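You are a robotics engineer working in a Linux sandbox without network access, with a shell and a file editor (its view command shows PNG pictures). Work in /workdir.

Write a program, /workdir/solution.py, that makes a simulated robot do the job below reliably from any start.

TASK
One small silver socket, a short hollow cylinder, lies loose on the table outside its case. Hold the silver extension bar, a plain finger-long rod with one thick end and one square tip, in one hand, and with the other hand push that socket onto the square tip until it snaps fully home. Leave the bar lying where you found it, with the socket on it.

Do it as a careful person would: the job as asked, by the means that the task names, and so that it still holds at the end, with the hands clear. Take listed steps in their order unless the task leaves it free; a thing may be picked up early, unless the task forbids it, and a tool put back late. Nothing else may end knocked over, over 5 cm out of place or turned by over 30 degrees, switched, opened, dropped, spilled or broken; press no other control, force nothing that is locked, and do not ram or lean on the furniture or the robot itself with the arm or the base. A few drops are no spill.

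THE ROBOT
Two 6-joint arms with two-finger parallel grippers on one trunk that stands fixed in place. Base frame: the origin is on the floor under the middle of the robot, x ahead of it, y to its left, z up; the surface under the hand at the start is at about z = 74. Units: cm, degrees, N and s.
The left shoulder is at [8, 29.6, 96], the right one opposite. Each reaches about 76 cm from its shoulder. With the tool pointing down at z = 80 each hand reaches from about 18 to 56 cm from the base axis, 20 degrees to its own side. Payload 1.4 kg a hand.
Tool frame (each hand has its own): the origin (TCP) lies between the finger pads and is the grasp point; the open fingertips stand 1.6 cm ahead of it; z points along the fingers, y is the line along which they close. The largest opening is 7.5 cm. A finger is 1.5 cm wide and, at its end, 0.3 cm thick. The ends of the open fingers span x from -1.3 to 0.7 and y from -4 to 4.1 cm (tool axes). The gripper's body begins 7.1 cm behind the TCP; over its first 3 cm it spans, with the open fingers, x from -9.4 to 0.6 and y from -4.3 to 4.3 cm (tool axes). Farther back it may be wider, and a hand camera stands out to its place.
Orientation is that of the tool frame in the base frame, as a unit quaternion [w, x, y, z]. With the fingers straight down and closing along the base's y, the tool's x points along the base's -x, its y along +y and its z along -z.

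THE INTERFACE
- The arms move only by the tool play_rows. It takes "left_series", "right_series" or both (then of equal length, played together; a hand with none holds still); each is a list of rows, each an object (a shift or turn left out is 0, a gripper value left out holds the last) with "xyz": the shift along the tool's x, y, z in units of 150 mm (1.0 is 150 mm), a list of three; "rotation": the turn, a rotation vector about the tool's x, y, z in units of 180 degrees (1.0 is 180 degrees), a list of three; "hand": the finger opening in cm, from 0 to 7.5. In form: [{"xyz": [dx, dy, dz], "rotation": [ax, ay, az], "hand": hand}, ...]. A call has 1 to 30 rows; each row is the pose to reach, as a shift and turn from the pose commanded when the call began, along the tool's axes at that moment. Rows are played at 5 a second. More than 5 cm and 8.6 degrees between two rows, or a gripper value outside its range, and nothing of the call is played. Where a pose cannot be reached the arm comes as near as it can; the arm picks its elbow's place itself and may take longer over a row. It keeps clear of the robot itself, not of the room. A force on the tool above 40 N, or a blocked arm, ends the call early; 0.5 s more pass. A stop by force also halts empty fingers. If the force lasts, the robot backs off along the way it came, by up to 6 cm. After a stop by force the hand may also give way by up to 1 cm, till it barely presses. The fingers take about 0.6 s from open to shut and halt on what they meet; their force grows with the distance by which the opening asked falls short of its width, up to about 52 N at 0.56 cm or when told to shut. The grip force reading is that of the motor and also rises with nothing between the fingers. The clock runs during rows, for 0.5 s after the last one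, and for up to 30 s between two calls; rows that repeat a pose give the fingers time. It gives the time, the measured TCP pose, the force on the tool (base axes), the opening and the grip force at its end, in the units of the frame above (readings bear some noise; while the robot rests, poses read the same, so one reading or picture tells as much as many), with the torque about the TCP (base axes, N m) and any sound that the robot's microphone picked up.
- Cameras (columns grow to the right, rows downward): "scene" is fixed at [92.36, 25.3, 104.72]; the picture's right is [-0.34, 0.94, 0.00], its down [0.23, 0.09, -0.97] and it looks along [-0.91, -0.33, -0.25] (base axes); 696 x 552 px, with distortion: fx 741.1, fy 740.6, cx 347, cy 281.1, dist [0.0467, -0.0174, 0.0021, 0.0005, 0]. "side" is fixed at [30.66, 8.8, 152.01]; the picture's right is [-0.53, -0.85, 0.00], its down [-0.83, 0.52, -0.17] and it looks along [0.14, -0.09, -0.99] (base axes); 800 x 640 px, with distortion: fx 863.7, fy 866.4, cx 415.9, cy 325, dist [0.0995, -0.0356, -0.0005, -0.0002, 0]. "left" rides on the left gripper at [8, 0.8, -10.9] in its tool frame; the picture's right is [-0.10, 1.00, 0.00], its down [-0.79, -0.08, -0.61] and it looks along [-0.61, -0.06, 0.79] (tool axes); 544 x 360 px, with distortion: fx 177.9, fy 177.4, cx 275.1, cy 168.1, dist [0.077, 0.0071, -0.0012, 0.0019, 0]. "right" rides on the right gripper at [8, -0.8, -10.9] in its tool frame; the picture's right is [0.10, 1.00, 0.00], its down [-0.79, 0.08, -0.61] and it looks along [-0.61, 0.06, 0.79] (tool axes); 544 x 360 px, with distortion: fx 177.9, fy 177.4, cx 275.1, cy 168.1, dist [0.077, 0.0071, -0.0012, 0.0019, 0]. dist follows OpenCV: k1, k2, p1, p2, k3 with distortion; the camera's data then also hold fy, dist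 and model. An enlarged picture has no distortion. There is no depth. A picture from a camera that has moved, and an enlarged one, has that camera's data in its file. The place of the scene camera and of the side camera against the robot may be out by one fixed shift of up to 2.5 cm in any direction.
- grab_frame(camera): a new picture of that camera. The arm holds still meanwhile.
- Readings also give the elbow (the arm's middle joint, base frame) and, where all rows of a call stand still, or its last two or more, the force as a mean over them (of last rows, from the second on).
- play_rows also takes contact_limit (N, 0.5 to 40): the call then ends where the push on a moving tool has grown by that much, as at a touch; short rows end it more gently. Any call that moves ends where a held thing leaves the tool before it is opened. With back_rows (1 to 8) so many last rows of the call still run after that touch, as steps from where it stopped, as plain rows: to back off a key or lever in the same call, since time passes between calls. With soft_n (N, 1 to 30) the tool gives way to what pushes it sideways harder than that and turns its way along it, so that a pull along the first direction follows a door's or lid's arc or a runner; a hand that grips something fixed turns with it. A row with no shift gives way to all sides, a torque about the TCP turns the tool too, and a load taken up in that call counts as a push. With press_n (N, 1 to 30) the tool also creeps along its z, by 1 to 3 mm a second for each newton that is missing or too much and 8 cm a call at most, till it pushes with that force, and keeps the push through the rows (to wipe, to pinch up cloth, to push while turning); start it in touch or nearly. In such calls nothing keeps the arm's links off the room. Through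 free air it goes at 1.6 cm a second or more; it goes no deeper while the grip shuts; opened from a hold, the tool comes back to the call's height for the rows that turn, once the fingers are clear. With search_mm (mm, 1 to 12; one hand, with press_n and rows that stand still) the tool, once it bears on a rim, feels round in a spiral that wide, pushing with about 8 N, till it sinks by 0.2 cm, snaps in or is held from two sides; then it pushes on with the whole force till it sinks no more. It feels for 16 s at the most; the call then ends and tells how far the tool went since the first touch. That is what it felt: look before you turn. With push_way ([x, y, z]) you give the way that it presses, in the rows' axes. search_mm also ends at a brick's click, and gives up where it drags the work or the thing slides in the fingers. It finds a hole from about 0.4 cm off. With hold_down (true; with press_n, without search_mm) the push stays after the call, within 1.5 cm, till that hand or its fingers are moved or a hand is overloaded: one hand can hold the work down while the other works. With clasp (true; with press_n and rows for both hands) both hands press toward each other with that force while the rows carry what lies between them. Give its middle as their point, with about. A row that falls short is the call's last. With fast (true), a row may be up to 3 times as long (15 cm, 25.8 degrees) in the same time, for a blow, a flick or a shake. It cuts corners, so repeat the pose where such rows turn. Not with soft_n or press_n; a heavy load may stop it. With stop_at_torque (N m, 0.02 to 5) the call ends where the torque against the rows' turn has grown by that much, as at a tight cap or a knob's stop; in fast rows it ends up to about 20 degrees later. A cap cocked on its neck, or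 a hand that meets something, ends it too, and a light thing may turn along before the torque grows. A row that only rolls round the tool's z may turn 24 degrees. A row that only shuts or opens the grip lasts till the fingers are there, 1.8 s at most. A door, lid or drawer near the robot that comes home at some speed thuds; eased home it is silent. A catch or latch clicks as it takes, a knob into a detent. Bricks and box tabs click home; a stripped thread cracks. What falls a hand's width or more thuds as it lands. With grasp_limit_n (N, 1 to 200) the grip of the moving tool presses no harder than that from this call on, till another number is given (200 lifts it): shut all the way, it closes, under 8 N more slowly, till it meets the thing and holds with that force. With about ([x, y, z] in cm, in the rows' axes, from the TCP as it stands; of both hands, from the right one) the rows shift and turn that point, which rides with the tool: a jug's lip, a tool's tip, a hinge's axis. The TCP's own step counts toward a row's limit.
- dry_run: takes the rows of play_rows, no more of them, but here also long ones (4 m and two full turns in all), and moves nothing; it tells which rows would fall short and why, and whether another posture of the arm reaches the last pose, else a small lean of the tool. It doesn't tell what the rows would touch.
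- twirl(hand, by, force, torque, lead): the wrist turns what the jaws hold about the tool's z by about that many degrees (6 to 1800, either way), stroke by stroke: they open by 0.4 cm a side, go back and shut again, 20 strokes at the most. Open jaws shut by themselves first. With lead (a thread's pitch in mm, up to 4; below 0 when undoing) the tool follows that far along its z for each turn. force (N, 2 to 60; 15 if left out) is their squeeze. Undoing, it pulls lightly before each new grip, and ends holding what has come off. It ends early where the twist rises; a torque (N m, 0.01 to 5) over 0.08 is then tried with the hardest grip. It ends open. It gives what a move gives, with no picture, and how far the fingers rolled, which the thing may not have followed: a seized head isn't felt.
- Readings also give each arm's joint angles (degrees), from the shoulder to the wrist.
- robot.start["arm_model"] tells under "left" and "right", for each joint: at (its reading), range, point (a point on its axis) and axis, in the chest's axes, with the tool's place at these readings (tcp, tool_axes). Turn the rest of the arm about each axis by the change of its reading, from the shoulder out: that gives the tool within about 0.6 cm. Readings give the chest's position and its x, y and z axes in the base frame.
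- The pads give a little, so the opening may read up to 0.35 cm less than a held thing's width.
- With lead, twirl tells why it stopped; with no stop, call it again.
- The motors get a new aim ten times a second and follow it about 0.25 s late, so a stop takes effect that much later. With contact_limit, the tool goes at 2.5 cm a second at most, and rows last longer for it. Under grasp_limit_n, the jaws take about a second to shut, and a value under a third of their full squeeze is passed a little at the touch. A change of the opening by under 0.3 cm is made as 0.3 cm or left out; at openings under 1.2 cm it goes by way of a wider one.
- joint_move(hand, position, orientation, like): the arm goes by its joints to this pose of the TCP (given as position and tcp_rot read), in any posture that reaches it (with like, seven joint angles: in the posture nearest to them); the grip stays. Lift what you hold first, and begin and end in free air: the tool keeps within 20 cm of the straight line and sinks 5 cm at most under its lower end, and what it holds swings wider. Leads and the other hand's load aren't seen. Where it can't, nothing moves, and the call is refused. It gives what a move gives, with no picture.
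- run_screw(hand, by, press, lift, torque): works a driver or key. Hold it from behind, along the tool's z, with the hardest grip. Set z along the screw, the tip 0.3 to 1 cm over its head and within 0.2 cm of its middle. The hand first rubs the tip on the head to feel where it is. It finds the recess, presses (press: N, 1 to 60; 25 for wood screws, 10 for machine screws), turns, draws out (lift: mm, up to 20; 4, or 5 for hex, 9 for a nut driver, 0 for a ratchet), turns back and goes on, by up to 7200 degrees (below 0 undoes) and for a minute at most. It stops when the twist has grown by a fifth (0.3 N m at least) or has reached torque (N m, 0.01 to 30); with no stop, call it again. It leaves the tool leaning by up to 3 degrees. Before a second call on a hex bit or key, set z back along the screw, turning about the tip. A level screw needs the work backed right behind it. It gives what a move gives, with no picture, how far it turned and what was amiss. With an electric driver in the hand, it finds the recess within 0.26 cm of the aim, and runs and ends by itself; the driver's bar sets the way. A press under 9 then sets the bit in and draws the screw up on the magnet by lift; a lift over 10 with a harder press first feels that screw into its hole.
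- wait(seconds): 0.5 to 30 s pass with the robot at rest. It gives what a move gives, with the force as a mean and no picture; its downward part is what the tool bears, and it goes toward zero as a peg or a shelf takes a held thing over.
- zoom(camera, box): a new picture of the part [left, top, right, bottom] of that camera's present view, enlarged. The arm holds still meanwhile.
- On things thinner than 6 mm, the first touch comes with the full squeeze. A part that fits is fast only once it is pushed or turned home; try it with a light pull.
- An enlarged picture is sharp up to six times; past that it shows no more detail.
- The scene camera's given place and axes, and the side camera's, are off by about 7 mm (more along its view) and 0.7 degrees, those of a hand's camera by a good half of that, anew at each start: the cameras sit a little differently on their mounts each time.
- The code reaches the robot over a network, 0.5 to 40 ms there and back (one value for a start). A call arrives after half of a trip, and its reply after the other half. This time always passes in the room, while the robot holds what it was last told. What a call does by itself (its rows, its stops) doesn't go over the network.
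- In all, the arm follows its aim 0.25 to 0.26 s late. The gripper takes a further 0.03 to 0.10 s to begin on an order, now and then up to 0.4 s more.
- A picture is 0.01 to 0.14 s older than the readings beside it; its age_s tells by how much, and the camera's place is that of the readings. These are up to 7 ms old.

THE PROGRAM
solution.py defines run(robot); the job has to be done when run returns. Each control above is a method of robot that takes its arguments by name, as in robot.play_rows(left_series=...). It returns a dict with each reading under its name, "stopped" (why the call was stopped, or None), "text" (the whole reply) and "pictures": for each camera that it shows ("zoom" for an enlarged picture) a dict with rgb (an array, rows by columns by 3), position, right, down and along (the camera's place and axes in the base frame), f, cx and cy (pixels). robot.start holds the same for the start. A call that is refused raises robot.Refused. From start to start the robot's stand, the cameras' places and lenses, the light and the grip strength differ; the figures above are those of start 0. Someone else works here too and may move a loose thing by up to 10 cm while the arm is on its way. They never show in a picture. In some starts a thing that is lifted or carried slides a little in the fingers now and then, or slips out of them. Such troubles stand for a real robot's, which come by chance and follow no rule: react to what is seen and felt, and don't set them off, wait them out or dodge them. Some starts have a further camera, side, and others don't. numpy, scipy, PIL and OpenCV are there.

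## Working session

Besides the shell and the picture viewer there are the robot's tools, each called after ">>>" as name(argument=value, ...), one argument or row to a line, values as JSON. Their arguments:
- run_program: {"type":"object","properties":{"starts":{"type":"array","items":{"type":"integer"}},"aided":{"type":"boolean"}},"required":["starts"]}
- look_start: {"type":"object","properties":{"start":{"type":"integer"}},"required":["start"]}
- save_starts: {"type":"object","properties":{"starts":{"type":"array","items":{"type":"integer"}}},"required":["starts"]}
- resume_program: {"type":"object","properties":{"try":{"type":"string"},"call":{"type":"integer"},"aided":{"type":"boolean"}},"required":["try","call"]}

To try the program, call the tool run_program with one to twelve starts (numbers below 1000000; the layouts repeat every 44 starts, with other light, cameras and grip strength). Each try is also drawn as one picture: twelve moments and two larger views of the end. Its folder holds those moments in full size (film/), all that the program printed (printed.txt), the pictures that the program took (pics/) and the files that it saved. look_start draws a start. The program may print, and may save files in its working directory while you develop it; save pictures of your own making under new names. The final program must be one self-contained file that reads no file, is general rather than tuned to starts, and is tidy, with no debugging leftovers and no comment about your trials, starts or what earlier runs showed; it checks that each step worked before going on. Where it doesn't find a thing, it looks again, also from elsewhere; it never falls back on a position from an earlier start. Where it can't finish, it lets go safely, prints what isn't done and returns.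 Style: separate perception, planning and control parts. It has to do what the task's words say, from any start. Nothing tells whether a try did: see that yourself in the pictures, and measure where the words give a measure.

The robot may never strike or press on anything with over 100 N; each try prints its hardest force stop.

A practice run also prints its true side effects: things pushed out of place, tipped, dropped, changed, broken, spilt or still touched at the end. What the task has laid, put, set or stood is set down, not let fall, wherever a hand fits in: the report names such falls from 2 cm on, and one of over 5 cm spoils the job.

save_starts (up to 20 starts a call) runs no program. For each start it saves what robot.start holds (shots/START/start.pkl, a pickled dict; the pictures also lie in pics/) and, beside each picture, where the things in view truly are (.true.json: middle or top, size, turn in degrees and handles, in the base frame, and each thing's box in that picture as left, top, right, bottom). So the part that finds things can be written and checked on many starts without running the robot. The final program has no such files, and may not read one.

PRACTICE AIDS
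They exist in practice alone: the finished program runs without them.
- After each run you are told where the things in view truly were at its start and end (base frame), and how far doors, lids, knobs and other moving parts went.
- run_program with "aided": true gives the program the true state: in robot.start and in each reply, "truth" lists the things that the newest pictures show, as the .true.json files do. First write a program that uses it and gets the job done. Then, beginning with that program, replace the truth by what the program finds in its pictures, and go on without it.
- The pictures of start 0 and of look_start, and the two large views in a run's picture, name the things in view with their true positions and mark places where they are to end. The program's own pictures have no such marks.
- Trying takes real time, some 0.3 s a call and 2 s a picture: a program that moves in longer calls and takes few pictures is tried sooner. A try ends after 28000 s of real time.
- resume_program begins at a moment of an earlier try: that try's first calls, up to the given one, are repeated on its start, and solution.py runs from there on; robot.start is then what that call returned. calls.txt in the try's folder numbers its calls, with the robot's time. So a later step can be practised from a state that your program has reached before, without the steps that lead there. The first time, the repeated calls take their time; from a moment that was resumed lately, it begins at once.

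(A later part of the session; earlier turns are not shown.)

```bash
cd /workdir; cat src/e_search.py src/f_pair.py
```

```text
# ======================================================================================
# Perception: a part somewhere on the table
# ======================================================================================

def lying_at(part, middle, heading):
    """The pose of a part that lies on the table with its middle over this point."""
    return level_frame([middle[0], middle[1], TABLE_Z + part.radius], heading) @ screw(0.0, -part.length / 2)


def reversed_pose(part, pose):
    """The pose of the part in the same place, end for end."""
    return pose @ screw(0.0, part.length) @ FACING


def on_table(part, pose, eye):
    """The pose moved along the line of sight till the part lies level on the table."""
    ray = on_axis(pose, part.length / 2) - eye[:3, 3]
    return lying_at(part, eye[:3, 3] + ray * (TABLE_Z + part.radius - eye[2, 3]) / ray[2], heading_of(pose))


def glinting_spots(picture, eye, part, count=3):
    """Points of the table with a patch of sharp contrasts of the part's size, and plain table around it."""
    image = np.log(cv2.GaussianBlur(picture.rgb.astype(np.float32).mean(2), (0, 0), 1.0) + 15)
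    slope = np.hypot(cv2.Sobel(image, -1, 1, 0), cv2.Sobel(image, -1, 0, 1)) / 8
    busy = cv2.GaussianBlur(np.clip((slope - 4 * np.median(slope)) / 0.03, 0, 1), (0, 0), 1.5)
    x, y = np.mgrid[18:74:0.25, -45:45:0.25]
    table = np.dstack([x, y, np.full_like(x, TABLE_Z + part.radius)])
    points = transform(inverse(eye), table)
    points[..., 2] = np.maximum(points[..., 2], 0.1)
    busy = cv2.remap(busy, picture.pixels(points).astype(np.float32), None, cv2.INTER_LINEAR, borderValue=0.2)
    u, v = np.mgrid[-7:7.1:0.25, -7:7.1:0.25]
    scores = np.zeros_like(busy)
    for heading in np.arange(0, np.pi, np.pi / 16):
        along, across = u * np.cos(heading) + v * np.sin(heading), v * np.cos(heading) - u * np.sin(heading)
        distance = np.hypot(np.maximum(np.abs(along) - part.length / 2 + 0.7, 0), across)
        inside, ring = distance < 0.7, np.abs(distance - 2.3) < 0.5
        scores = np.maximum(scores, cv2.filter2D(busy, -1, inside / inside.sum() - 1.3 * ring / ring.sum()))
    spots = []
    while len(spots) < count and scores.max() > 0.35:
        spots.append(table[np.unravel_index(scores.argmax(), scores.shape)])
        scores[np.linalg.norm(table - spots[-1], axis=2) < part.length / 2 + 1.5] = 0
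    return spots


def rough_poses(picture, eye, part, middle, count=4):
    """The likeliest poses of a part that lies near a point of the table, over all headings."""
    shifts = np.c_[np.mgrid[-1.35:1.4:0.15, -1.35:1.4:0.15].reshape(2, -1).T, np.zeros(19 * 19)]
    trials = []
    for heading in np.arange(0, 2 * np.pi, min(0.2, 0.7 / part.length)):
        pose = lying_at(part, middle, heading)
        edges, poses = part.edges(transform(inverse(pose), eye[:3, 3])), inverse(eye) @ shifted(pose, shifts)
        scores = picture.scores(edges, poses, 4) + streakiness(picture, part, poses)
        trials.append((scores.max(), eye @ poses[scores.argmax()]))
    best = []
    for _, pose in sorted(trials, key=lambda trial: -trial[0]):
        if all(pose[:3, 2] @ other[:3, 2] < np.cos(20 * DEGREE) for other in best):
            best.append(pose)
    return best[:count]
# ======================================================================================
# Perception: the two held parts against each other
# ======================================================================================

class Thing:
    """What is known of the bar or the socket."""

    def __init__(self, part, hand):
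        self.part, self.hand = part, hand
        self.held = None  # its pose in the tool frame, while it is in the hand
        self.place = None  # where it was last known to be


class Pair:
    """Kalman filter over each part's pose in its hand and the skew between the two arms' readings."""

    SKEW = slice(12, 18)
    SLIDE = (0.3, 0.5, 5.0, 8.0)  # how far a part may slide in the fingers

    def __init__(self, rig, cameras, bar, socket):
        self.rig, self.cameras, self.things = rig, cameras, (bar, socket)
        self.skew = np.eye(4)
        self.covariance = block_diag(*[spread(thing.held, 0.15, 0.25, 2.0, 6.0) for thing in self.things],
                                     spread(frame(origin=[0, 0, 1]), 1.0, 1.0, 3.0, 3.0))

    def readings(self):
        return [self.rig.tool(thing.hand) for thing in self.things]

    def changed(self, readings, change):
        held = [nudged(thing.held, 0.0, change[6 * i:6 * i + 6]) for i, thing in enumerate(self.things)]
        socket = self.skew @ readings[1] @ self.things[1].held
        return held, nudged(socket, SOCKET.length, change[self.SKEW]) @ inverse(socket) @ self.skew

    def poses(self, readings, change=np.zeros(18)):
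        """Both tools and both parts, in the frame that the bar's arm reads."""
        held, skew = self.changed(readings, change)
        tools = [readings[0], skew @ readings[1]]
        return tools, [tool @ pose for tool, pose in zip(tools, held)]

    def face(self):
        """The socket's face as seen from the end of the tip, and the quarter turn nearest to its roll."""
        _, (bar, socket) = self.poses(self.readings())
        face = inverse(bar @ screw(0.0, BAR.length)) @ socket @ screw(0.0, SOCKET.length) @ FACING
        return face, np.round(np.arctan2(face[1, 0], face[0, 0]) / (np.pi / 2)) * np.pi / 2

    def misfit(self):
        """Shift (two sideways, then the gap) and turn of the socket against the tip, in the bar's axes."""
        face, quarter = self.face()
        return steps_from(screw(quarter), 0.0, face)

    def socket_tool(self, gap):
        """The pose to be read from the socket's arm when the socket is in line, at this gap."""
        bar, socket = self.things
        face = self.rig.tool(bar.hand) @ bar.held @ screw(self.face()[1], BAR.length + gap)
        return inverse(self.skew) @ face @ FACING @ screw(0.0, -SOCKET.length) @ inverse(socket.held)

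    def loosen(self, index, doubt):
        block = slice(6 * index, 6 * index + 6)
        self.covariance[block, block] += spread(self.things[index].held, *doubt)

    def loosen_skew(self, shift, turn):
        self.covariance[self.SKEW, self.SKEW] += np.diag([shift ** 2] * 3 + [(turn * DEGREE) ** 2] * 3)

    def pictures(self, readings):
        """For each camera, a picture of each part: a single one where that is sharp enough."""
        tools, parts = self.poses(readings)
        pictures = {}
        for viewer, thing in enumerate(self.things):
            camera, far = self.cameras[thing.hand], self.things[1 - viewer].part.length
            own = transform(inverse(tools[viewer]) @ parts[viewer], [[0, 0, 0], [0, 0, thing.part.length]])
            other = transform(inverse(tools[viewer]) @ parts[1 - viewer], [[0, 0, far], [0, 0, max(0.0, far - 4)]])
            margin = 1.15 + 2 * np.sqrt(self.covariance[self.SKEW, self.SKEW].diagonal()[:3].max())
            middle, magnification = camera.framing(np.vstack([own, other]), 1.15)
            if magnification > 3.5 and margin < 2.0:
                pictures[viewer, 0] = pictures[viewer, 1] = camera.zoom(middle, magnification)
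            else:
                pictures[viewer, viewer] = camera.zoom(*camera.framing(own, 1.3))
                pictures[viewer, 1 - viewer] = camera.zoom(*camera.framing(other, margin))
        return pictures

    def blockers(self, readings, viewer, index):
        """Tells which points of a camera's frame lie in the fingers or in the other part."""
        tools, parts = self.poses(readings)
        eye = tools[viewer] @ self.cameras[self.things[viewer].hand].mount
        fingers = [Fingers(self.rig.opening(thing.hand)) for thing in self.things]

        def hides(points, pose):
            moved = parts[index] @ inverse(pose)
            frames = [eye, eye] if viewer == index else [moved if i == index else eye for i in (0, 1)]
            hidden = self.things[1 - index].part.contains(transform(inverse(parts[1 - index]) @ eye, points))
            for i in (0, 1):
                hidden |= fingers[i].contains(transform(inverse(tools[i]) @ frames[i], points))
            return hidden
        return hides

    def sight(self, picture, readings, viewer, index, rolls=(0.0,)):
        """Fits one part in one camera's picture and takes the result into the filter."""
        thing, mount = self.things[index], self.cameras[self.things[viewer].hand].mount
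        pivot, hides = (0.0 if viewer == index else thing.part.length), self.blockers(readings, viewer, index)

        def predicted(change):
            tools, parts = self.poses(readings, change)
            return inverse(tools[viewer] @ mount) @ parts[index]

        expected = predicted(np.zeros(18))
        jacobian = steps_from(expected, pivot, np.array([predicted(step) for step in 1e-4 * np.eye(18)])).T / 1e-4
        noise = spread(expected, 0.01, 0.01, 0.2, 0.5, 0.05)
        prior = jacobian @ self.covariance @ jacobian.T + noise
        fit, roll = fit_shape(picture, thing.part, expected, prior, pivot, hides, rolls)
        if viewer == index:
            slid, _ = fit_shape(picture, thing.part, expected, prior + spread(expected, *self.SLIDE), pivot, hides)
            if slid.score > fit.score + 0.05:
                self.loosen(index, self.SLIDE)
                fit, prior = slid, jacobian @ self.covariance @ jacobian.T + noise
        if fit.score > SEEN - 0.05:
            thing.held = thing.held @ screw(roll)
            certainty = np.linalg.inv(prior)
            error = np.linalg.inv(fit.information + 1e-6 * certainty) + noise
            gain = self.covariance @ jacobian.T @ certainty
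            held, self.skew = self.changed(readings, gain @ steps_from(expected @ screw(roll), pivot, fit.pose))
            self.things[0].held, self.things[1].held = held
            self.covariance -= gain @ (prior - np.linalg.inv(np.linalg.inv(error) + certainty)) @ gain.T
            self.covariance = (self.covariance + self.covariance.T) / 2
        return fit.score

    def look(self, square_rolls=(0.0,)):
        """Updates all from both cameras.  The hex end leaves the square's roll open, hence square_rolls."""
        readings = self.readings()
        self.loosen_skew(0.1, 0.3)
        for index in (0, 1):
            self.loosen(index, (0.02, 0.02, 0.3, 1.0))
        pictures = self.pictures(readings)
        scores = [self.sight(pictures[viewer, index], readings, viewer, index,
                             square_rolls if (viewer, index) == (0, 1) else (0.0,))
                  for viewer, index in ((0, 0), (1, 1), (1, 0), (0, 1))]
        return min(scores) > SEEN - 0.05
```

```bash
cd /workdir; cat src/g_plan.py src/h_rig.py
```

```text
# ======================================================================================
# Planning
# ======================================================================================

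LEAN = 32 * DEGREE  # of the fingers, from upright toward the mating end of the held part
CARRY_HEIGHT = 4.0


class Arm:
    """The joints of one arm.  Angles and poses may come in batches."""

    STIFFNESS = np.array([8e3, 8e3, 8e3, 1e3, 1e3, 1e3])  # of the joints' servos, in N cm per radian

    def __init__(self, start, hand):
        model = start["arm_model"][hand]
        chest = frame(nearest_rotation(start["chest axes"]), start["chest position"])
        self.used = np.flatnonzero(np.any(model["axis"], axis=1))
        self.zero = np.radians(model["at"])[self.used]
        self.low, self.high = np.radians(model["range"])[self.used].T
        self.points = transform(chest, model["point"])[self.used]
        self.axes = unit(np.array(model["axis"])[self.used]) @ chest[:3, :3].T
        self.tool = chest @ frame(nearest_rotation(model["tool_axes"]), model["tcp"])

    def chain(self, angles, point=(0.0, 0.0, 0.0)):
        """The tool's pose, the Jacobian of a point of the tool, and the places of the joints."""
        link, places, axes = frame(origin=np.zeros(np.shape(angles)[:-1] + (3,))), [], []
        for pivot, axis, angle in zip(self.points, self.axes, np.moveaxis(angles - self.zero, -1, 0)):
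            turn = rotation(np.multiply.outer(angle, axis))
            link = link @ frame(turn, pivot - turn @ pivot)
            places.append(link[..., :3, :3] @ pivot + link[..., :3, 3])
            axes.append(link[..., :3, :3] @ axis)
        tool, places, axes = link @ self.tool, np.stack(places, -2), np.stack(axes, -2)
        levers = (tool[..., :3, :3] @ np.asarray(point) + tool[..., :3, 3])[..., None, :] - places
        return tool, np.swapaxes(np.concatenate([np.cross(axes, levers), axes], -1), -1, -2), places

    def pose(self, angles):
        return self.chain(angles)[0]

    def solve(self, goals, rounds=20):
        """Joint angles for tool poses, and their distance from the joints' limits (below 0: out of reach)."""
        toward = goals[..., :2, 3] - self.points[0, :2]
        angles = np.zeros(goals.shape[:-2] + (6,)) + np.radians([0, 30, 100, 20, 90, 0])
        angles[..., 0] = self.axes[0, 2] * np.arctan2(toward[..., 1], toward[..., 0])
        weights = np.array([1, 1, 1, 20, 20, 20.0])[:, None]
        for _ in range(rounds):
            tool, jacobian, _ = self.chain(angles)
            error, jacobian = steps_from(tool, 0.0, goals)[..., None] * weights, jacobian * weights
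            transposed = np.swapaxes(jacobian, -1, -2)
            step = np.linalg.solve(transposed @ jacobian + np.eye(6), transposed @ error)[..., 0]
            step /= np.maximum(1.0, 2 * np.abs(step).max(-1, keepdims=True))
            angles = np.clip(angles + step, self.low, self.high)
        margin = np.minimum(angles - self.low, self.high - angles).min(-1) / DEGREE
        return angles, margin - 5 * np.linalg.norm(error, axis=(-1, -2))


def hold_pose(part):
    """How a part is to lie in the fingers: held by its rear end, with the fingertips just off the table."""
    axes = rotation([0.0, LEAN - np.pi / 2, 0.0])
    return frame(axes, [0.55, 0.0, 1.57] - (part.radius - 0.12) * axes[:, 0] - 0.55 * axes[:, 2])


def upright(pose):
    """The pose rolled about its own axis till its x points down."""
    return pose @ screw(np.arctan2(-pose[2, 1], -pose[2, 0]))


def roll_in_hand(held):
    return np.arctan2(held[1, 0], held[1, 1])


def unrolled(held):
    return held @ screw(-roll_in_hand(held))


def grasp_pose(part, lying):
    return upright(lying) @ inverse(hold_pose(part))


def waiting_pose(hand, height):
    """A tool pose to the hand's own side, clear of the other arm's work."""
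    return grasp_pose(BAR, level_frame([34.0, 26.0 * SIDE[hand], TABLE_Z + 0.8 + height], -SIDE[hand] * 60 * DEGREE))


def lookouts():
    """Tool poses from which a hand's camera sees the table ahead, near by, to either side and far off."""
    for x, heading, lean in ((36, 0, 20), (30, 0, 10), (33, 35, 20), (33, -35, 20), (40, 0, 25)):
        axes = Rotation.from_euler("ZY", [heading, 180 - lean], degrees=True).as_matrix()
        yield frame(axes, [x, 0.0, TABLE_Z + 24.5])


def route(start, goal, pace):
    """Poses along a straight line, at most `pace` cm apart; a level part stays level on the way."""
    level = grasp_pose(BAR, level_frame([0.0, 0.0, 0.0], 0.0))[:3, :3]
    ends = Rotation.from_matrix(np.array([start, goal])[:, :3, :3] @ level.T).as_euler("ZYX")
    steps = max(np.linalg.norm(goal[:3, 3] - start[:3, 3]) / pace, np.abs(ends[1] - ends[0]).sum() / (6 * DEGREE))
    count = int(1.3 * steps) + 1
    share = np.arange(1, count + 1)[:, None] / count
    share -= 0.3 * np.sin(2 * np.pi * share) / (2 * np.pi)
    axes = Rotation.from_euler("ZYX", ends[0] + share * (ends[1] - ends[0])).as_matrix() @ level
    return frame(axes, start[:3, 3] + share * (goal[:3, 3] - start[:3, 3]))


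class Meeting:
    """Where and how the hands bring the parts together.

    The hands are twisted against each other about the parts' axis by 45 to 90 degrees: that lines
    the squares up, keeps the grippers' bodies apart and gives the cameras two different views.
    """

    BULK = np.array([[8.0, 0.0, -10.9, 1.0], [0.6, 5.0, -7.0, 1.0], [0.6, -5.0, -7.0, 1.0]]).T

    def __init__(self, arms, bar, socket):
        self.bar, self.socket, self.twist = bar, socket, self.twist_for(bar, socket)
        mean = np.array([36.0, 0.0, 0.0, 0.0])
        deviation = np.array([3.0, 8.0, 20 * DEGREE, 12 * DEGREE])
        for _ in range(4):
            choices = mean + deviation * RANDOM.normal(size=(150, 4))
            self.axis = self.axes_for(choices)
            best = choices[np.argsort(-self.comfort(arms) + 0.7 * np.abs(choices[:, 1]))[:15]]
            mean, deviation = best.mean(0), 1.2 * best.std(0)
        self.axis = self.axes_for(best[0])

    @staticmethod
    def twist_for(bar, socket):
        twist = (roll_in_hand(bar.held) + roll_in_hand(socket.held)) % (np.pi / 2)
        return twist if twist > np.pi / 4 else twist - np.pi / 2

    def axes_for(self, choices):
        x, y, heading, roll = np.moveaxis(choices, -1, 0)
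        origin = np.stack([x, y, np.full_like(x, TABLE_Z + 0.8 + CARRY_HEIGHT)], -1)
        return level_frame(origin, heading - SIDE[self.bar.hand] * np.pi / 2) @ screw(roll)

    def comfort(self, arms):
        """The least distance from a joint limit, less a penalty for coming near the table."""
        worst = np.inf
        for gap in (7.0, SEATED_GAP):
            for hand, tools in self.tools(gap).items():
                angles, margin = arms[hand].solve(tools, 12)
                wrist = arms[hand].chain(angles)[2][:, 3:, 2].min(1)
                lowest = np.minimum(wrist - 4.0, (tools @ self.BULK)[:, 2].min(1) - 2.0)
                worst = np.minimum(worst, margin - 5 * np.maximum(0.0, TABLE_Z + 3.0 - lowest))
        return worst

    def tools(self, gap, aside=0.0):
        """Both tool poses for a gap; each hand may stand aside, toward the side that it leans to."""
        aside = np.sign(self.twist) * aside * self.axis[..., :3, 1]
        bar = shifted(self.axis, aside) @ screw(-self.twist / 2, -BAR.length - gap / 2)
        socket = shifted(self.axis, -aside) @ screw(self.twist / 2, SOCKET.length + gap / 2) @ FACING
        return {self.bar.hand: bar @ inverse(unrolled(self.bar.held)),
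                self.socket.hand: socket @ inverse(unrolled(self.socket.held))}


class Pressing:
    """Rows that make the soft arms press the parts together.

    A joint's torque grows with the angle by which it trails its command, so each joint is
    commanded ahead by just the angle that gives the wanted force at the contact.
    """

    def __init__(self, rig, pair):
        bar, socket = pair.things
        axes = (rig.tool(bar.hand) @ bar.held)[:3, :3]
        self.arms, self.rest, self.yielding, self.steering = rig.arms, {}, {}, {}
        for thing, sign in ((bar, 1.0), (socket, -1.0)):
            angles = rig.angles(thing.hand)
            jacobian = rig.arms[thing.hand].chain(angles, on_axis(thing.held, thing.part.length))[1]
            self.rest[thing.hand] = angles + rig.lag[thing.hand].mean(0)
            self.yielding[thing.hand] = sign * axes.T @ jacobian[:3] / Arm.STIFFNESS
            self.steering[thing.hand] = -sign / 2 * np.linalg.solve(jacobian, block_diag(axes, axes)).T

    def paths(self, forces, steps):
        """Forces of the tip on the socket, and steps of the socket against the tip, in the bar's axes."""
        return {hand: self.arms[hand].pose(rest + forces @ self.yielding[hand] + steps @ self.steering[hand])
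                for hand, rest in self.rest.items()}
# ======================================================================================
# Control: the arms
# ======================================================================================

class Rig:
    """Both arms: what they were told, what they read, and the moves that the job is made of."""

    FRICTION = np.radians([0.2, 0.8, 0.3, 0.4, 0.4, 0.4])  # by which a joint stops short of its command
    SWING = np.radians([1.0, 2.5, 1.6, 1.8, 1.6, 1.6])  # enough to set each joint moving both ways
    FINEST = np.radians([0.025, 0.025, 0.03, 0.05, 0.06, 0.12])  # joint errors that are left alone

    def __init__(self, robot):
        self.robot, self.reading = robot, robot.start
        self.arms = {hand: Arm(robot.start, hand) for hand in HANDS}
        self.commanded = {hand: self.reported(hand) for hand in HANDS}
        self.lag = {hand: np.outer([-1, 1], self.FRICTION) for hand in HANDS}

    def reported(self, hand):
        w, x, y, z = self.reading[hand + "_tcp_rot"]
        return frame(Rotation.from_quat([x, y, z, w]).as_matrix(), self.reading[hand + "_position"])

    def angles(self, hand):
        """The joint angles, with their rounding reduced by means of the pose reading."""
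        angles = np.radians(self.reading[hand + "_joint angles"])[self.arms[hand].used]
        tool, jacobian, _ = self.arms[hand].chain(angles)
        weights = 1 / np.repeat([0.012, 0.0008, 0.0006, 0.0006], 3)
        error = np.r_[steps_from(tool, 0.0, self.reported(hand)), np.zeros(6)]
        return angles + least_squares(np.vstack([jacobian, np.eye(6)]) * weights[:, None], error * weights)

    def tool(self, hand):
        return self.arms[hand].pose(self.angles(hand))

    def opening(self, hand):
        return self.reading[hand + "_width"]

    def rows(self, hand, poses, opening):
        steps = steps_from(np.eye(4), 0.0, inverse(self.commanded[hand]) @ poses)
        grip = {} if opening is None else {"hand": float(opening)}
        return [{"xyz": (step[:3] / 15).tolist(), "rotation": (step[3:] / np.pi).tolist(), **grip} for step in steps]

    def play(self, paths, opening=None):
        """Plays the hands' paths together; a shorter one waits at its end."""
        count = max(len(path) for path in paths.values())
        for first in range(0, count, 30):
            numbers = np.arange(first, min(first + 30, count))
            pieces = {hand: np.asarray(path)[np.minimum(numbers, len(path) - 1)] for hand, path in paths.items()}
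            series = {hand + "_series": self.rows(hand, piece, opening) for hand, piece in pieces.items()}
            self.reading = self.robot.play_rows(**series)
            if self.reading["stopped"]:
                self.commanded = {hand: self.reported(hand) for hand in HANDS}
                raise Setback("a move was stopped: " + str(self.reading["stopped"]))
            self.commanded.update({hand: piece[-1] for hand, piece in pieces.items()})

    def move(self, goals, opening=None, pace=2.5):
        self.play({hand: [*route(self.commanded[hand], goal, pace), goal] for hand, goal in goals.items()}, opening)

    def grip(self, hand, opening, rows=4):
        self.play({hand: [self.commanded[hand]] * rows}, opening)

    def gauge_friction(self, hands):
        """Comes back to the present pose from either side, to learn where each joint then stops."""
        rest = {hand: self.angles(hand) for hand in hands}
        for way, sign in enumerate((1, -1)):
            swing = sign * np.outer([0.5, 1.0, 1.0, 0.7, 0.4, 0.2, 0.0, 0.0], self.SWING)
            self.play({hand: self.arms[hand].pose(rest[hand] + swing) for hand in hands})
            for hand in hands:
                self.lag[hand][way] = rest[hand] - self.angles(hand)

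    def correction(self, hand, goal, point):
        """The error of a point of the tool, and joint steps against it that spare the stiffest joint."""
        tool, jacobian, _ = self.arms[hand].chain(self.angles(hand), point)
        error = np.r_[transform(goal, point) - transform(tool, point), turn_between(tool, goal)]
        weights = np.repeat([1.0, 2.0, 0.05, 0.05], 3)
        system, wanted = np.vstack([jacobian, np.eye(6)]) * weights[:, None], np.r_[error, np.zeros(6)] * weights
        steps = least_squares(system, wanted)
        if abs(steps[1]) < 0.6 * DEGREE:
            steps = np.insert(least_squares(np.delete(system, 1, 1), wanted), 1, 0.0)
        return error, steps

    def settle(self, hand, goal, tolerance, point=(0.0, 0.0, 0.0), tries=7):
        """Brings a point of the tool to its goal against the joints' friction, which it learns."""
        lag = self.lag[hand]
        for _ in range(tries):
            error, steps = self.correction(hand, goal, point)
            if np.linalg.norm(error[:3]) < tolerance and np.linalg.norm(error[3:]) < 1.5 * DEGREE:
                return
            before, moving, ways = self.angles(hand), np.abs(steps) > self.FINEST, (steps > 0).astype(int)
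            command = before + np.where(moving, steps + lag[ways, np.arange(6)], lag.mean(0))
            self.move({hand: self.arms[hand].pose(command)}, pace=1.5)
            after = self.angles(hand)
            for joint in np.flatnonzero(moving):
                way = np.sign(steps[joint])
                if (after[joint] - before[joint]) * way > 0.06 * DEGREE:
                    lag[ways[joint], joint] += (command[joint] - after[joint] - lag[ways[joint], joint]) / 2
                else:
                    lag[ways[joint], joint] += way * 0.075 * DEGREE
            np.clip(lag, -3 * self.FRICTION, 3 * self.FRICTION, out=lag)

    def reach(self, hand, goal, tolerance, opening=None, point=(0.0, 0.0, 0.0)):
        self.move({hand: goal}, opening)
        self.settle(hand, goal, tolerance, point)
```

```bash
cd /workdir; cat src/i_job.py; cat dev/hooks.py; cat dev/x1.py; cat dev/build.sh
```

```text
# ======================================================================================
# Control: the job
# ======================================================================================

class Job:
    DESCENT = ((3.5, 4.0, 0.15), (1.2, 3.4, 0.15), (0.3, 3.0, 0.08), (0.0, 3.0, 0.08))  # height, opening, tolerance
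    HOVER = 9.0
    PRELOAD = 2.0

    def __init__(self, robot):
        self.rig = Rig(robot)
        self.cameras = {hand: Camera(robot, hand, self.rig.reported(hand)) for hand in HANDS}
        self.bar, self.socket = Thing(BAR, "left"), Thing(SOCKET, "right")
        self.home = None

    # ---------------------------------------------------------------- finding

    def stand_by(self, thing):
        height = CARRY_HEIGHT if thing.held is not None else 14.0
        self.rig.move({thing.hand: waiting_pose(thing.hand, height)})

    def sight(self, hand, part, poses, margin, doubt, rolls=(0.0,)):
        """Looks at a part near some poses in one place; gives the best fit, in the base frame."""
        camera, tool = self.cameras[hand], self.rig.tool(hand)
        picture = camera.look_at(part, inverse(tool) @ poses[0], margin)
        fit = camera.locate(picture, part, inverse(tool) @ poses, self.rig.opening(hand), doubt, rolls)
        return fit._replace(pose=tool @ fit.pose)

    def candidates(self, hand, part):
        """Poses at which the part may lie, as seen from one lookout after another."""
        camera = self.cameras[hand]
        for lookout in lookouts():
            self.rig.move({hand: lookout}, 7.5, 3.5)
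            if not camera.calibrated:
                camera.calibrate(self.rig.opening(hand))
            tool = self.rig.tool(hand)
            eye = tool @ camera.mount
            for spot in glinting_spots(camera.zoom([camera.matrix[0, 2], 0.0], 2.5), eye, part):
                picture = camera.zoom(*camera.framing(transform(inverse(tool), [spot]), part.length / 2 + 1.5))
                fit = camera.locate(picture, part, inverse(tool) @ rough_poses(picture, eye, part, spot),
                                    self.rig.opening(hand), (0.2, 0.25, 5.0, 10.0, 1.5), part.rolls()[::2])
                if fit.score > SEEN - 0.1:
                    yield on_table(part, tool @ fit.pose, eye)
                    break

    def find(self, thing):
        """Brings the open hand over the part, and gives the part's pose as seen from there."""
        part, hand = thing.part, thing.hand
        for lying in self.candidates(hand, part):
            self.rig.move({hand: raised(grasp_pose(part, lying), self.HOVER)}, 7.5)
            fit = self.sight(hand, part, [lying, reversed_pose(part, lying)], 4.5, (1.7, 1.7, 4.0, 8.0), part.rolls())
            if fit.score > SEEN:
                return fit.pose
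        raise Setback(f"the {part.name} was not found")

    # ---------------------------------------------------------------- taking and laying down

    def take(self, thing):
        part, hand = thing.part, thing.hand
        lying = self.find(thing)
        for step, (height, opening, tolerance) in enumerate(self.DESCENT):
            self.rig.reach(hand, raised(grasp_pose(part, lying), height), tolerance, opening)
            doubt, rolls = ((0.5, 0.5, 3.0, 8.0), part.rolls()) if step == 0 else ((0.2, 0.2, 1.5, 4.0), (0.0,))
            fit = self.sight(hand, part, [lying], 1.8, doubt, rolls)
            if fit.score < SEEN:
                raise Setback(f"the {part.name} is no longer where it was")
            lying = fit.pose
        self.rig.grip(hand, 0.0, 6)
        thing.held, thing.place = inverse(self.rig.tool(hand)) @ lying, lying
        thing.held = hold_pose(part) @ screw(roll_in_hand(thing.held))
        if thing is self.bar and self.home is None:
            self.home = lying
        self.rig.move({hand: raised(self.rig.commanded[hand], CARRY_HEIGHT)}, pace=1.2)
        self.check_hold(thing)

    def check_hold(self, thing):
        part, hand = thing.part, thing.hand
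        tool = self.rig.tool(hand)
        fit = self.sight(hand, part, [tool @ thing.held], 1.5, (0.25, 0.4, 4.0, 8.0), np.array([-15, 0, 15]) * DEGREE)
        if fit.score < SEEN or abs(self.rig.opening(hand) - 2 * part.radius) > 0.35:
            raise Setback(f"the {part.name} is not in the fingers")
        thing.held = inverse(tool) @ fit.pose

    def lay_down(self, thing, lying):
        hand = thing.hand
        goal = upright(lying) @ inverse(unrolled(thing.held))
        self.rig.move({hand: raised(goal, CARRY_HEIGHT)})
        self.rig.reach(hand, raised(goal, 0.8), 0.15)
        self.rig.move({hand: raised(self.rig.commanded[hand], -1.3)}, pace=0.3)
        thing.held, thing.place = None, lying
        for opening in (1.9, 2.4, 3.2):
            self.rig.grip(hand, opening, 3)
        self.rig.move({hand: raised(self.rig.commanded[hand], self.HOVER)}, pace=1.2)

    # ---------------------------------------------------------------- joining

    def line_up(self):
        """Brings the socket's square hole in front of the tip, and gives the filter that tracks both."""
        rig, bar, socket = self.rig, self.bar, self.socket
        pair, square_rolls = Pair(rig, self.cameras, bar, socket), np.arange(3) * SOCKET.period
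        for _ in range(3):
            meeting = Meeting(rig.arms, bar, socket)
            for hand, tool in reversed(meeting.tools(16.0, 4.5).items()):
                rig.move({hand: tool})
            rig.move(meeting.tools(4.5, 4.5))
            if not pair.look(square_rolls):
                raise Setback("the parts are not seen from the other hand")
            pair.loosen_skew(0.3, 1.0)
            if abs(Meeting.twist_for(bar, socket) - meeting.twist) < 6 * DEGREE:
                break
            rig.move(meeting.tools(16.0, 4.5))
            pair.loosen_skew(0.7, 2.0)
        rig.move(meeting.tools(5.0))
        for gap, tolerance in ((3.5, 0.3), (1.5, 0.2), (0.6, 0.1)):
            rig.reach(socket.hand, pair.socket_tool(gap), tolerance, point=on_axis(socket.held, SOCKET.length))
            if not pair.look():
                raise Setback("the parts were lost from sight")
        return pair

    def engage(self, pair):
        """Presses lightly and wiggles till the tip drops into the hole."""
        rig, socket = self.rig, self.socket
        rig.reach(socket.hand, pair.socket_tool(0.25), 0.08, point=on_axis(socket.held, SOCKET.length))
        pressing, aim = Pressing(rig, pair), -pair.misfit()
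        rig.play(pressing.paths(np.outer([0, 0, 0, 0.25, 0.5, 0.75, 1, 1], [0, 0, self.PRELOAD]),
                                np.outer([0.3, 0.6, 1, 1, 1, 1, 1, 1], aim)))
        rim = pair.misfit()[2]
        for _ in range(8):
            angle, radius = np.arange(60) * np.pi / 6, np.r_[0.4, 0.8, np.linspace(1.1, 0.45, 55), 0.3, 0.15, 0.0]
            forces = np.c_[radius * np.cos(angle), radius * np.sin(angle), np.full(60, self.PRELOAD)]
            rig.play(pressing.paths(forces, aim))
            if not pair.look():
                raise Setback("the parts were lost from sight")
            misfit = pair.misfit()
            if misfit[2] < rim - 0.1 and np.linalg.norm(misfit[:2]) < 0.1:
                return pressing, aim
            aim -= misfit * [1, 1, 0, 1, 1, 1]
        raise Setback("the tip did not find the hole")

    def press_home(self, pair, pressing, aim):
        for force in (24.0, 30.0):
            ramp = np.r_[np.linspace(4.0, force, 12), [force] * 4, np.linspace(force, self.PRELOAD, 9), [self.PRELOAD] * 2]
            self.rig.play(pressing.paths(np.outer(ramp, [0, 0, 1]), aim))
            self.rig.play(pressing.paths(np.outer([0.0, -1.5, -3.0, -3.0, -1.5, 0.0, 0.0], [0, 0, 1]), aim))
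            pair.loosen(0, (0.05, 0.2, 1.0, 2.0))
            pair.loosen(1, (0.05, 0.2, 1.0, 2.0))
            pair.loosen_skew(0.25, 0.5)
            if pair.look() and pair.misfit()[2] < SEATED_GAP + 0.25:
                return
        raise Setback("the socket did not snap home")

    def let_go_of_socket(self):
        rig, hand = self.rig, self.socket.hand
        rig.move({each: rig.arms[each].pose(rig.angles(each) + rig.lag[each].mean(0)) for each in HANDS}, pace=0.5)
        away = (rig.tool(hand) @ self.socket.held)[:3, 2]
        self.socket.held, self.bar.part = None, FITTED_BAR
        rig.grip(hand, 4.0, 5)
        rig.move({hand: shifted(rig.commanded[hand], -7.0 * away + [0.0, 0.0, 2.0])}, pace=1.5)
        self.stand_by(self.socket)

    def carry_out(self):
        self.stand_by(self.socket)
        self.take(self.bar)
        self.stand_by(self.bar)
        self.take(self.socket)
        pair = self.line_up()
        self.press_home(pair, *self.engage(pair))
        self.let_go_of_socket()
        self.check_hold(self.bar)
        self.lay_down(self.bar, self.home)
        self.sight(self.bar.hand, FITTED_BAR, [self.home], 2.5, (0.8, 0.8, 4.0, 8.0), FITTED_BAR.rolls())


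def run(robot):
    try:
        Job(robot).carry_out()
    except Setback as setback:
        print("Not done:", setback)


# ---- development hooks
import pickle, time, sys, builtins
np.set_printoptions(precision=2, suppress=True, linewidth=200)
LOG = []
def log(*a):
    LOG.append(' '.join(str(x) for x in a)); open('log.txt', 'a').write(LOG[-1] + '\n')
class Proxy:
    def __init__(s, robot, calls=0):
        s._r = robot; s.calls = calls; s.start = robot.start; s.Refused = robot.Refused; s.truth = {}; s.clock = 0; s.trace = []
    def __getattr__(s, name):
        f = getattr(s._r, name)
        def call(**kw):
            r = f(**kw); s.calls += 1; s.clock = r.get('clock', s.clock)
            for t in r.get('truth') or []:
                if t['name'] in ('extension bar', '10 mm socket'): s.truth[t['name']] = t
            ex = [l for l in r['text'].split('\n') if l and not l.startswith(('left_', 'right_', 'clock', 'chest', 'right joints allow', 'left joints allow'))]
            if name != 'zoom':
                s.trace.append((s.calls, {k: v for k, v in r.items() if k not in ('pictures', 'truth', 'text')}))
                if ex or r['stopped']: log(f'#{s.calls} t={s.clock}', r['stopped'], [e[:200] for e in ex])
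            return r
        return call
PX = [None]
_fit_shape = fit_shape
_Picture_init = Picture.__init__
def _pinit(self, data): _Picture_init(self, data); self.call = PX[0].calls if PX[0] else 0
Picture.__init__ = _pinit
def resumed(robot, path):
    import re
    PX[0] = Proxy(robot, int(re.search(r'state_(\d+)', path).group(1))); return Unpick(open('/workdir/runs/' + path, 'rb')).load()
def fit_shape(picture, shape, expected, covariance, pivot=0.0, hides=None, rolls=(0.0,)):
    t = time.process_time(); fit, roll = _fit_shape(picture, shape, expected, covariance, pivot, hides, rolls)
    if not hasattr(picture, 'fits'): picture.fits = []
    picture.fits.append((shape, fit, hides))
    im = cv2.resize(cv2.cvtColor(picture.rgb, cv2.COLOR_RGB2BGR), None, fx=1.5, fy=1.5, interpolation=cv2.INTER_CUBIC)
    best = {}
    for sh, f, h in picture.fits:
        k = getattr(sh, 'name', 'fingers')
        if k not in best or f.score > best[k][1].score: best[k] = (sh, f, h)
    for i, (sh, f, h) in enumerate(best.values()):
        e = Search(picture, sh, f.pose, np.eye(6), 0, h).edges(f.pose)
        for p in picture.pixels(transform(f.pose, e.points)):
            if np.abs(p).max() < 5000: cv2.circle(im, tuple(int(v) for v in ((p + .5) * 1.5 - .5) * 4), 4, (0, 255, 0) if i == 0 else (0, 0, 255), -1, cv2.LINE_AA, 2)
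    cv2.putText(im, ' '.join(f'{f.score:.2f}' for _, f, _ in picture.fits), (5, 530), 0, .9, (255, 0, 255), 2)
    cv2.imwrite(f'o{picture.call:03d}.jpg', im)
    d = steps_from(expected @ screw(roll), pivot, fit.pose)
    log(f'  fit #{picture.call} {getattr(shape, "name", "fingers")} {fit.score:.2f} roll {np.degrees(roll):.0f} d {d[:3]} {np.degrees(d[3:]).round(1)}')
    return fit, roll
_spots = glinting_spots
def glinting_spots(picture, eye, part, *a, **k):
    S = _spots(picture, eye, part, *a, **k); log(f'  spots #{PX[0].calls} {part.name}', [p[:2].tolist() for p in S]); return S
def brief(pair):
    m = pair.misfit(); return f'{m[:3]} {np.degrees(m[3:]).round(1)}'
_look = Pair.look
def look(self, *a, **k):
    before = brief(self); ok = _look(self, *a, **k); log(f' look #{PX[0].calls} {ok} {before} -> {brief(self)}'); return ok
Pair.look = look
class Pick(pickle.Pickler):
    def persistent_id(s, o):
        if isinstance(o, Proxy): return 'robot'
        for n in ('BAR', 'SOCKET', 'FITTED_BAR'):
            if o is globals()[n]: return n
        if isinstance(o, type) and globals().get(o.__name__) is o: return o.__name__
class Unpick(pickle.Unpickler):
    def persistent_load(s, n): return PX[0] if n == 'robot' else globals()[n]
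def checkpoint(name, *state):
    try: Pick(open(f'state_{PX[0].calls}_{name}.pkl', 'wb')).dump(state)
    except Exception as e: log('no checkpoint', repr(e))
def traced(cls, name):
    f = getattr(cls, name)
    def g(self, *a, **k):
        log(f'{name} #{PX[0].calls} t={PX[0].clock}', [x.part.name for x in a if isinstance(x, Thing)]); checkpoint(name, self, *a)
        return f(self, *a, **k)
    setattr(cls, name, g)
for _n in ('take', 'line_up', 'engage', 'press_home', 'let_go_of_socket', 'lay_down', 'take_stock'):
    if hasattr(Job, _n): traced(Job, _n)
_run = run
def run(robot):
    PX[0] = Proxy(robot)
    try: _run(PX[0])
    finally:
        pickle.dump(PX[0].trace, open('trace.pkl', 'wb')); log('end', PX[0].calls, PX[0].clock, 'cpu', round(time.process_time()))
def run(robot):
    job, pair = resumed(robot, '020_start2/state_94_engage.pkl'); rig = job.rig; pair.covariance = (pair.covariance + pair.covariance.T) / 2
    rig.move({'right': pair.socket_tool(4.)})
    for k in range(2):
        rig.gauge_friction(HANDS); print('lag', [np.degrees(rig.lag[h]).round(2).tolist() for h in HANDS])
    pr = Pressing(rig, pair); aim = -pair.misfit(); u = np.array([1, 1, 0]) / np.sqrt(2); w = np.array([-1, 1, 0]) / np.sqrt(2)
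    cur = np.zeros(9)
    def go(name, F, lat, shift, tilt, n, dith=0., gap=0.):
        nonlocal cur
        new = np.r_[lat * u + [0, 0, F], aim + np.r_[shift * u + [0, 0, gap], tilt * DEGREE * w]]
        P = cur + np.outer(np.arange(1, n + 1) / n, new - cur); cur = new; a = np.arange(n) * np.pi / 3; P[:-1, :2] += dith * np.c_[np.cos(a), np.sin(a)][:-1]
        rig.play(pr.paths(P[:, :3], P[:, 3:])); print(name, brief(pair))
    go('near', 0, 0, .3, 9, 6, gap=1.2)
    pair.look(); print(LOG[-1])
    pr = Pressing(rig, pair); aim = -pair.misfit(); cur = np.zeros(9)
    go('tilt', 0, 0, .3, 9, 3, gap=.5)
    go('touch', 0, 0, .3, 9, 3); go('load', 1, 0, .3, 9, 3); go('load', 2, 0, .3, 9, 3)
    for lat in (.6, 1.2, 1.8, 2.4, 3.): go(f'lat{lat}', 2, lat, 0, 9, 3)
    pair.look(); print(LOG[-1])
    for t in (6, 4, 2, 0): go(f't{t}', 3, 2.5, 0, t, 3)
    go('dith', 3, .8, 0, 0, 12, .5); go('dith', 4, 0, 0, 0, 12, .5); go('F6', 6, 0, 0, 0, 3); go('F2', 2, 0, 0, 0, 3)
    pair.look(); print(LOG[-1])
#!/bin/bash
# usage: build.sh [extra dev files]  -> solution.py
cd /workdir
python3 - "$@" <<'P'
import sys,glob
parts=[open(f).read().strip('\n') for f in sorted(glob.glob('src/*.py'))]
text='\n\n\n'.join(parts)+'\n'
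open('dev/full.py','w').write(text)
for f in sys.argv[1:]: text+=open('dev/'+f).read()
open('solution.py','w').write(text)
compile(text,'solution.py','exec')
P
```

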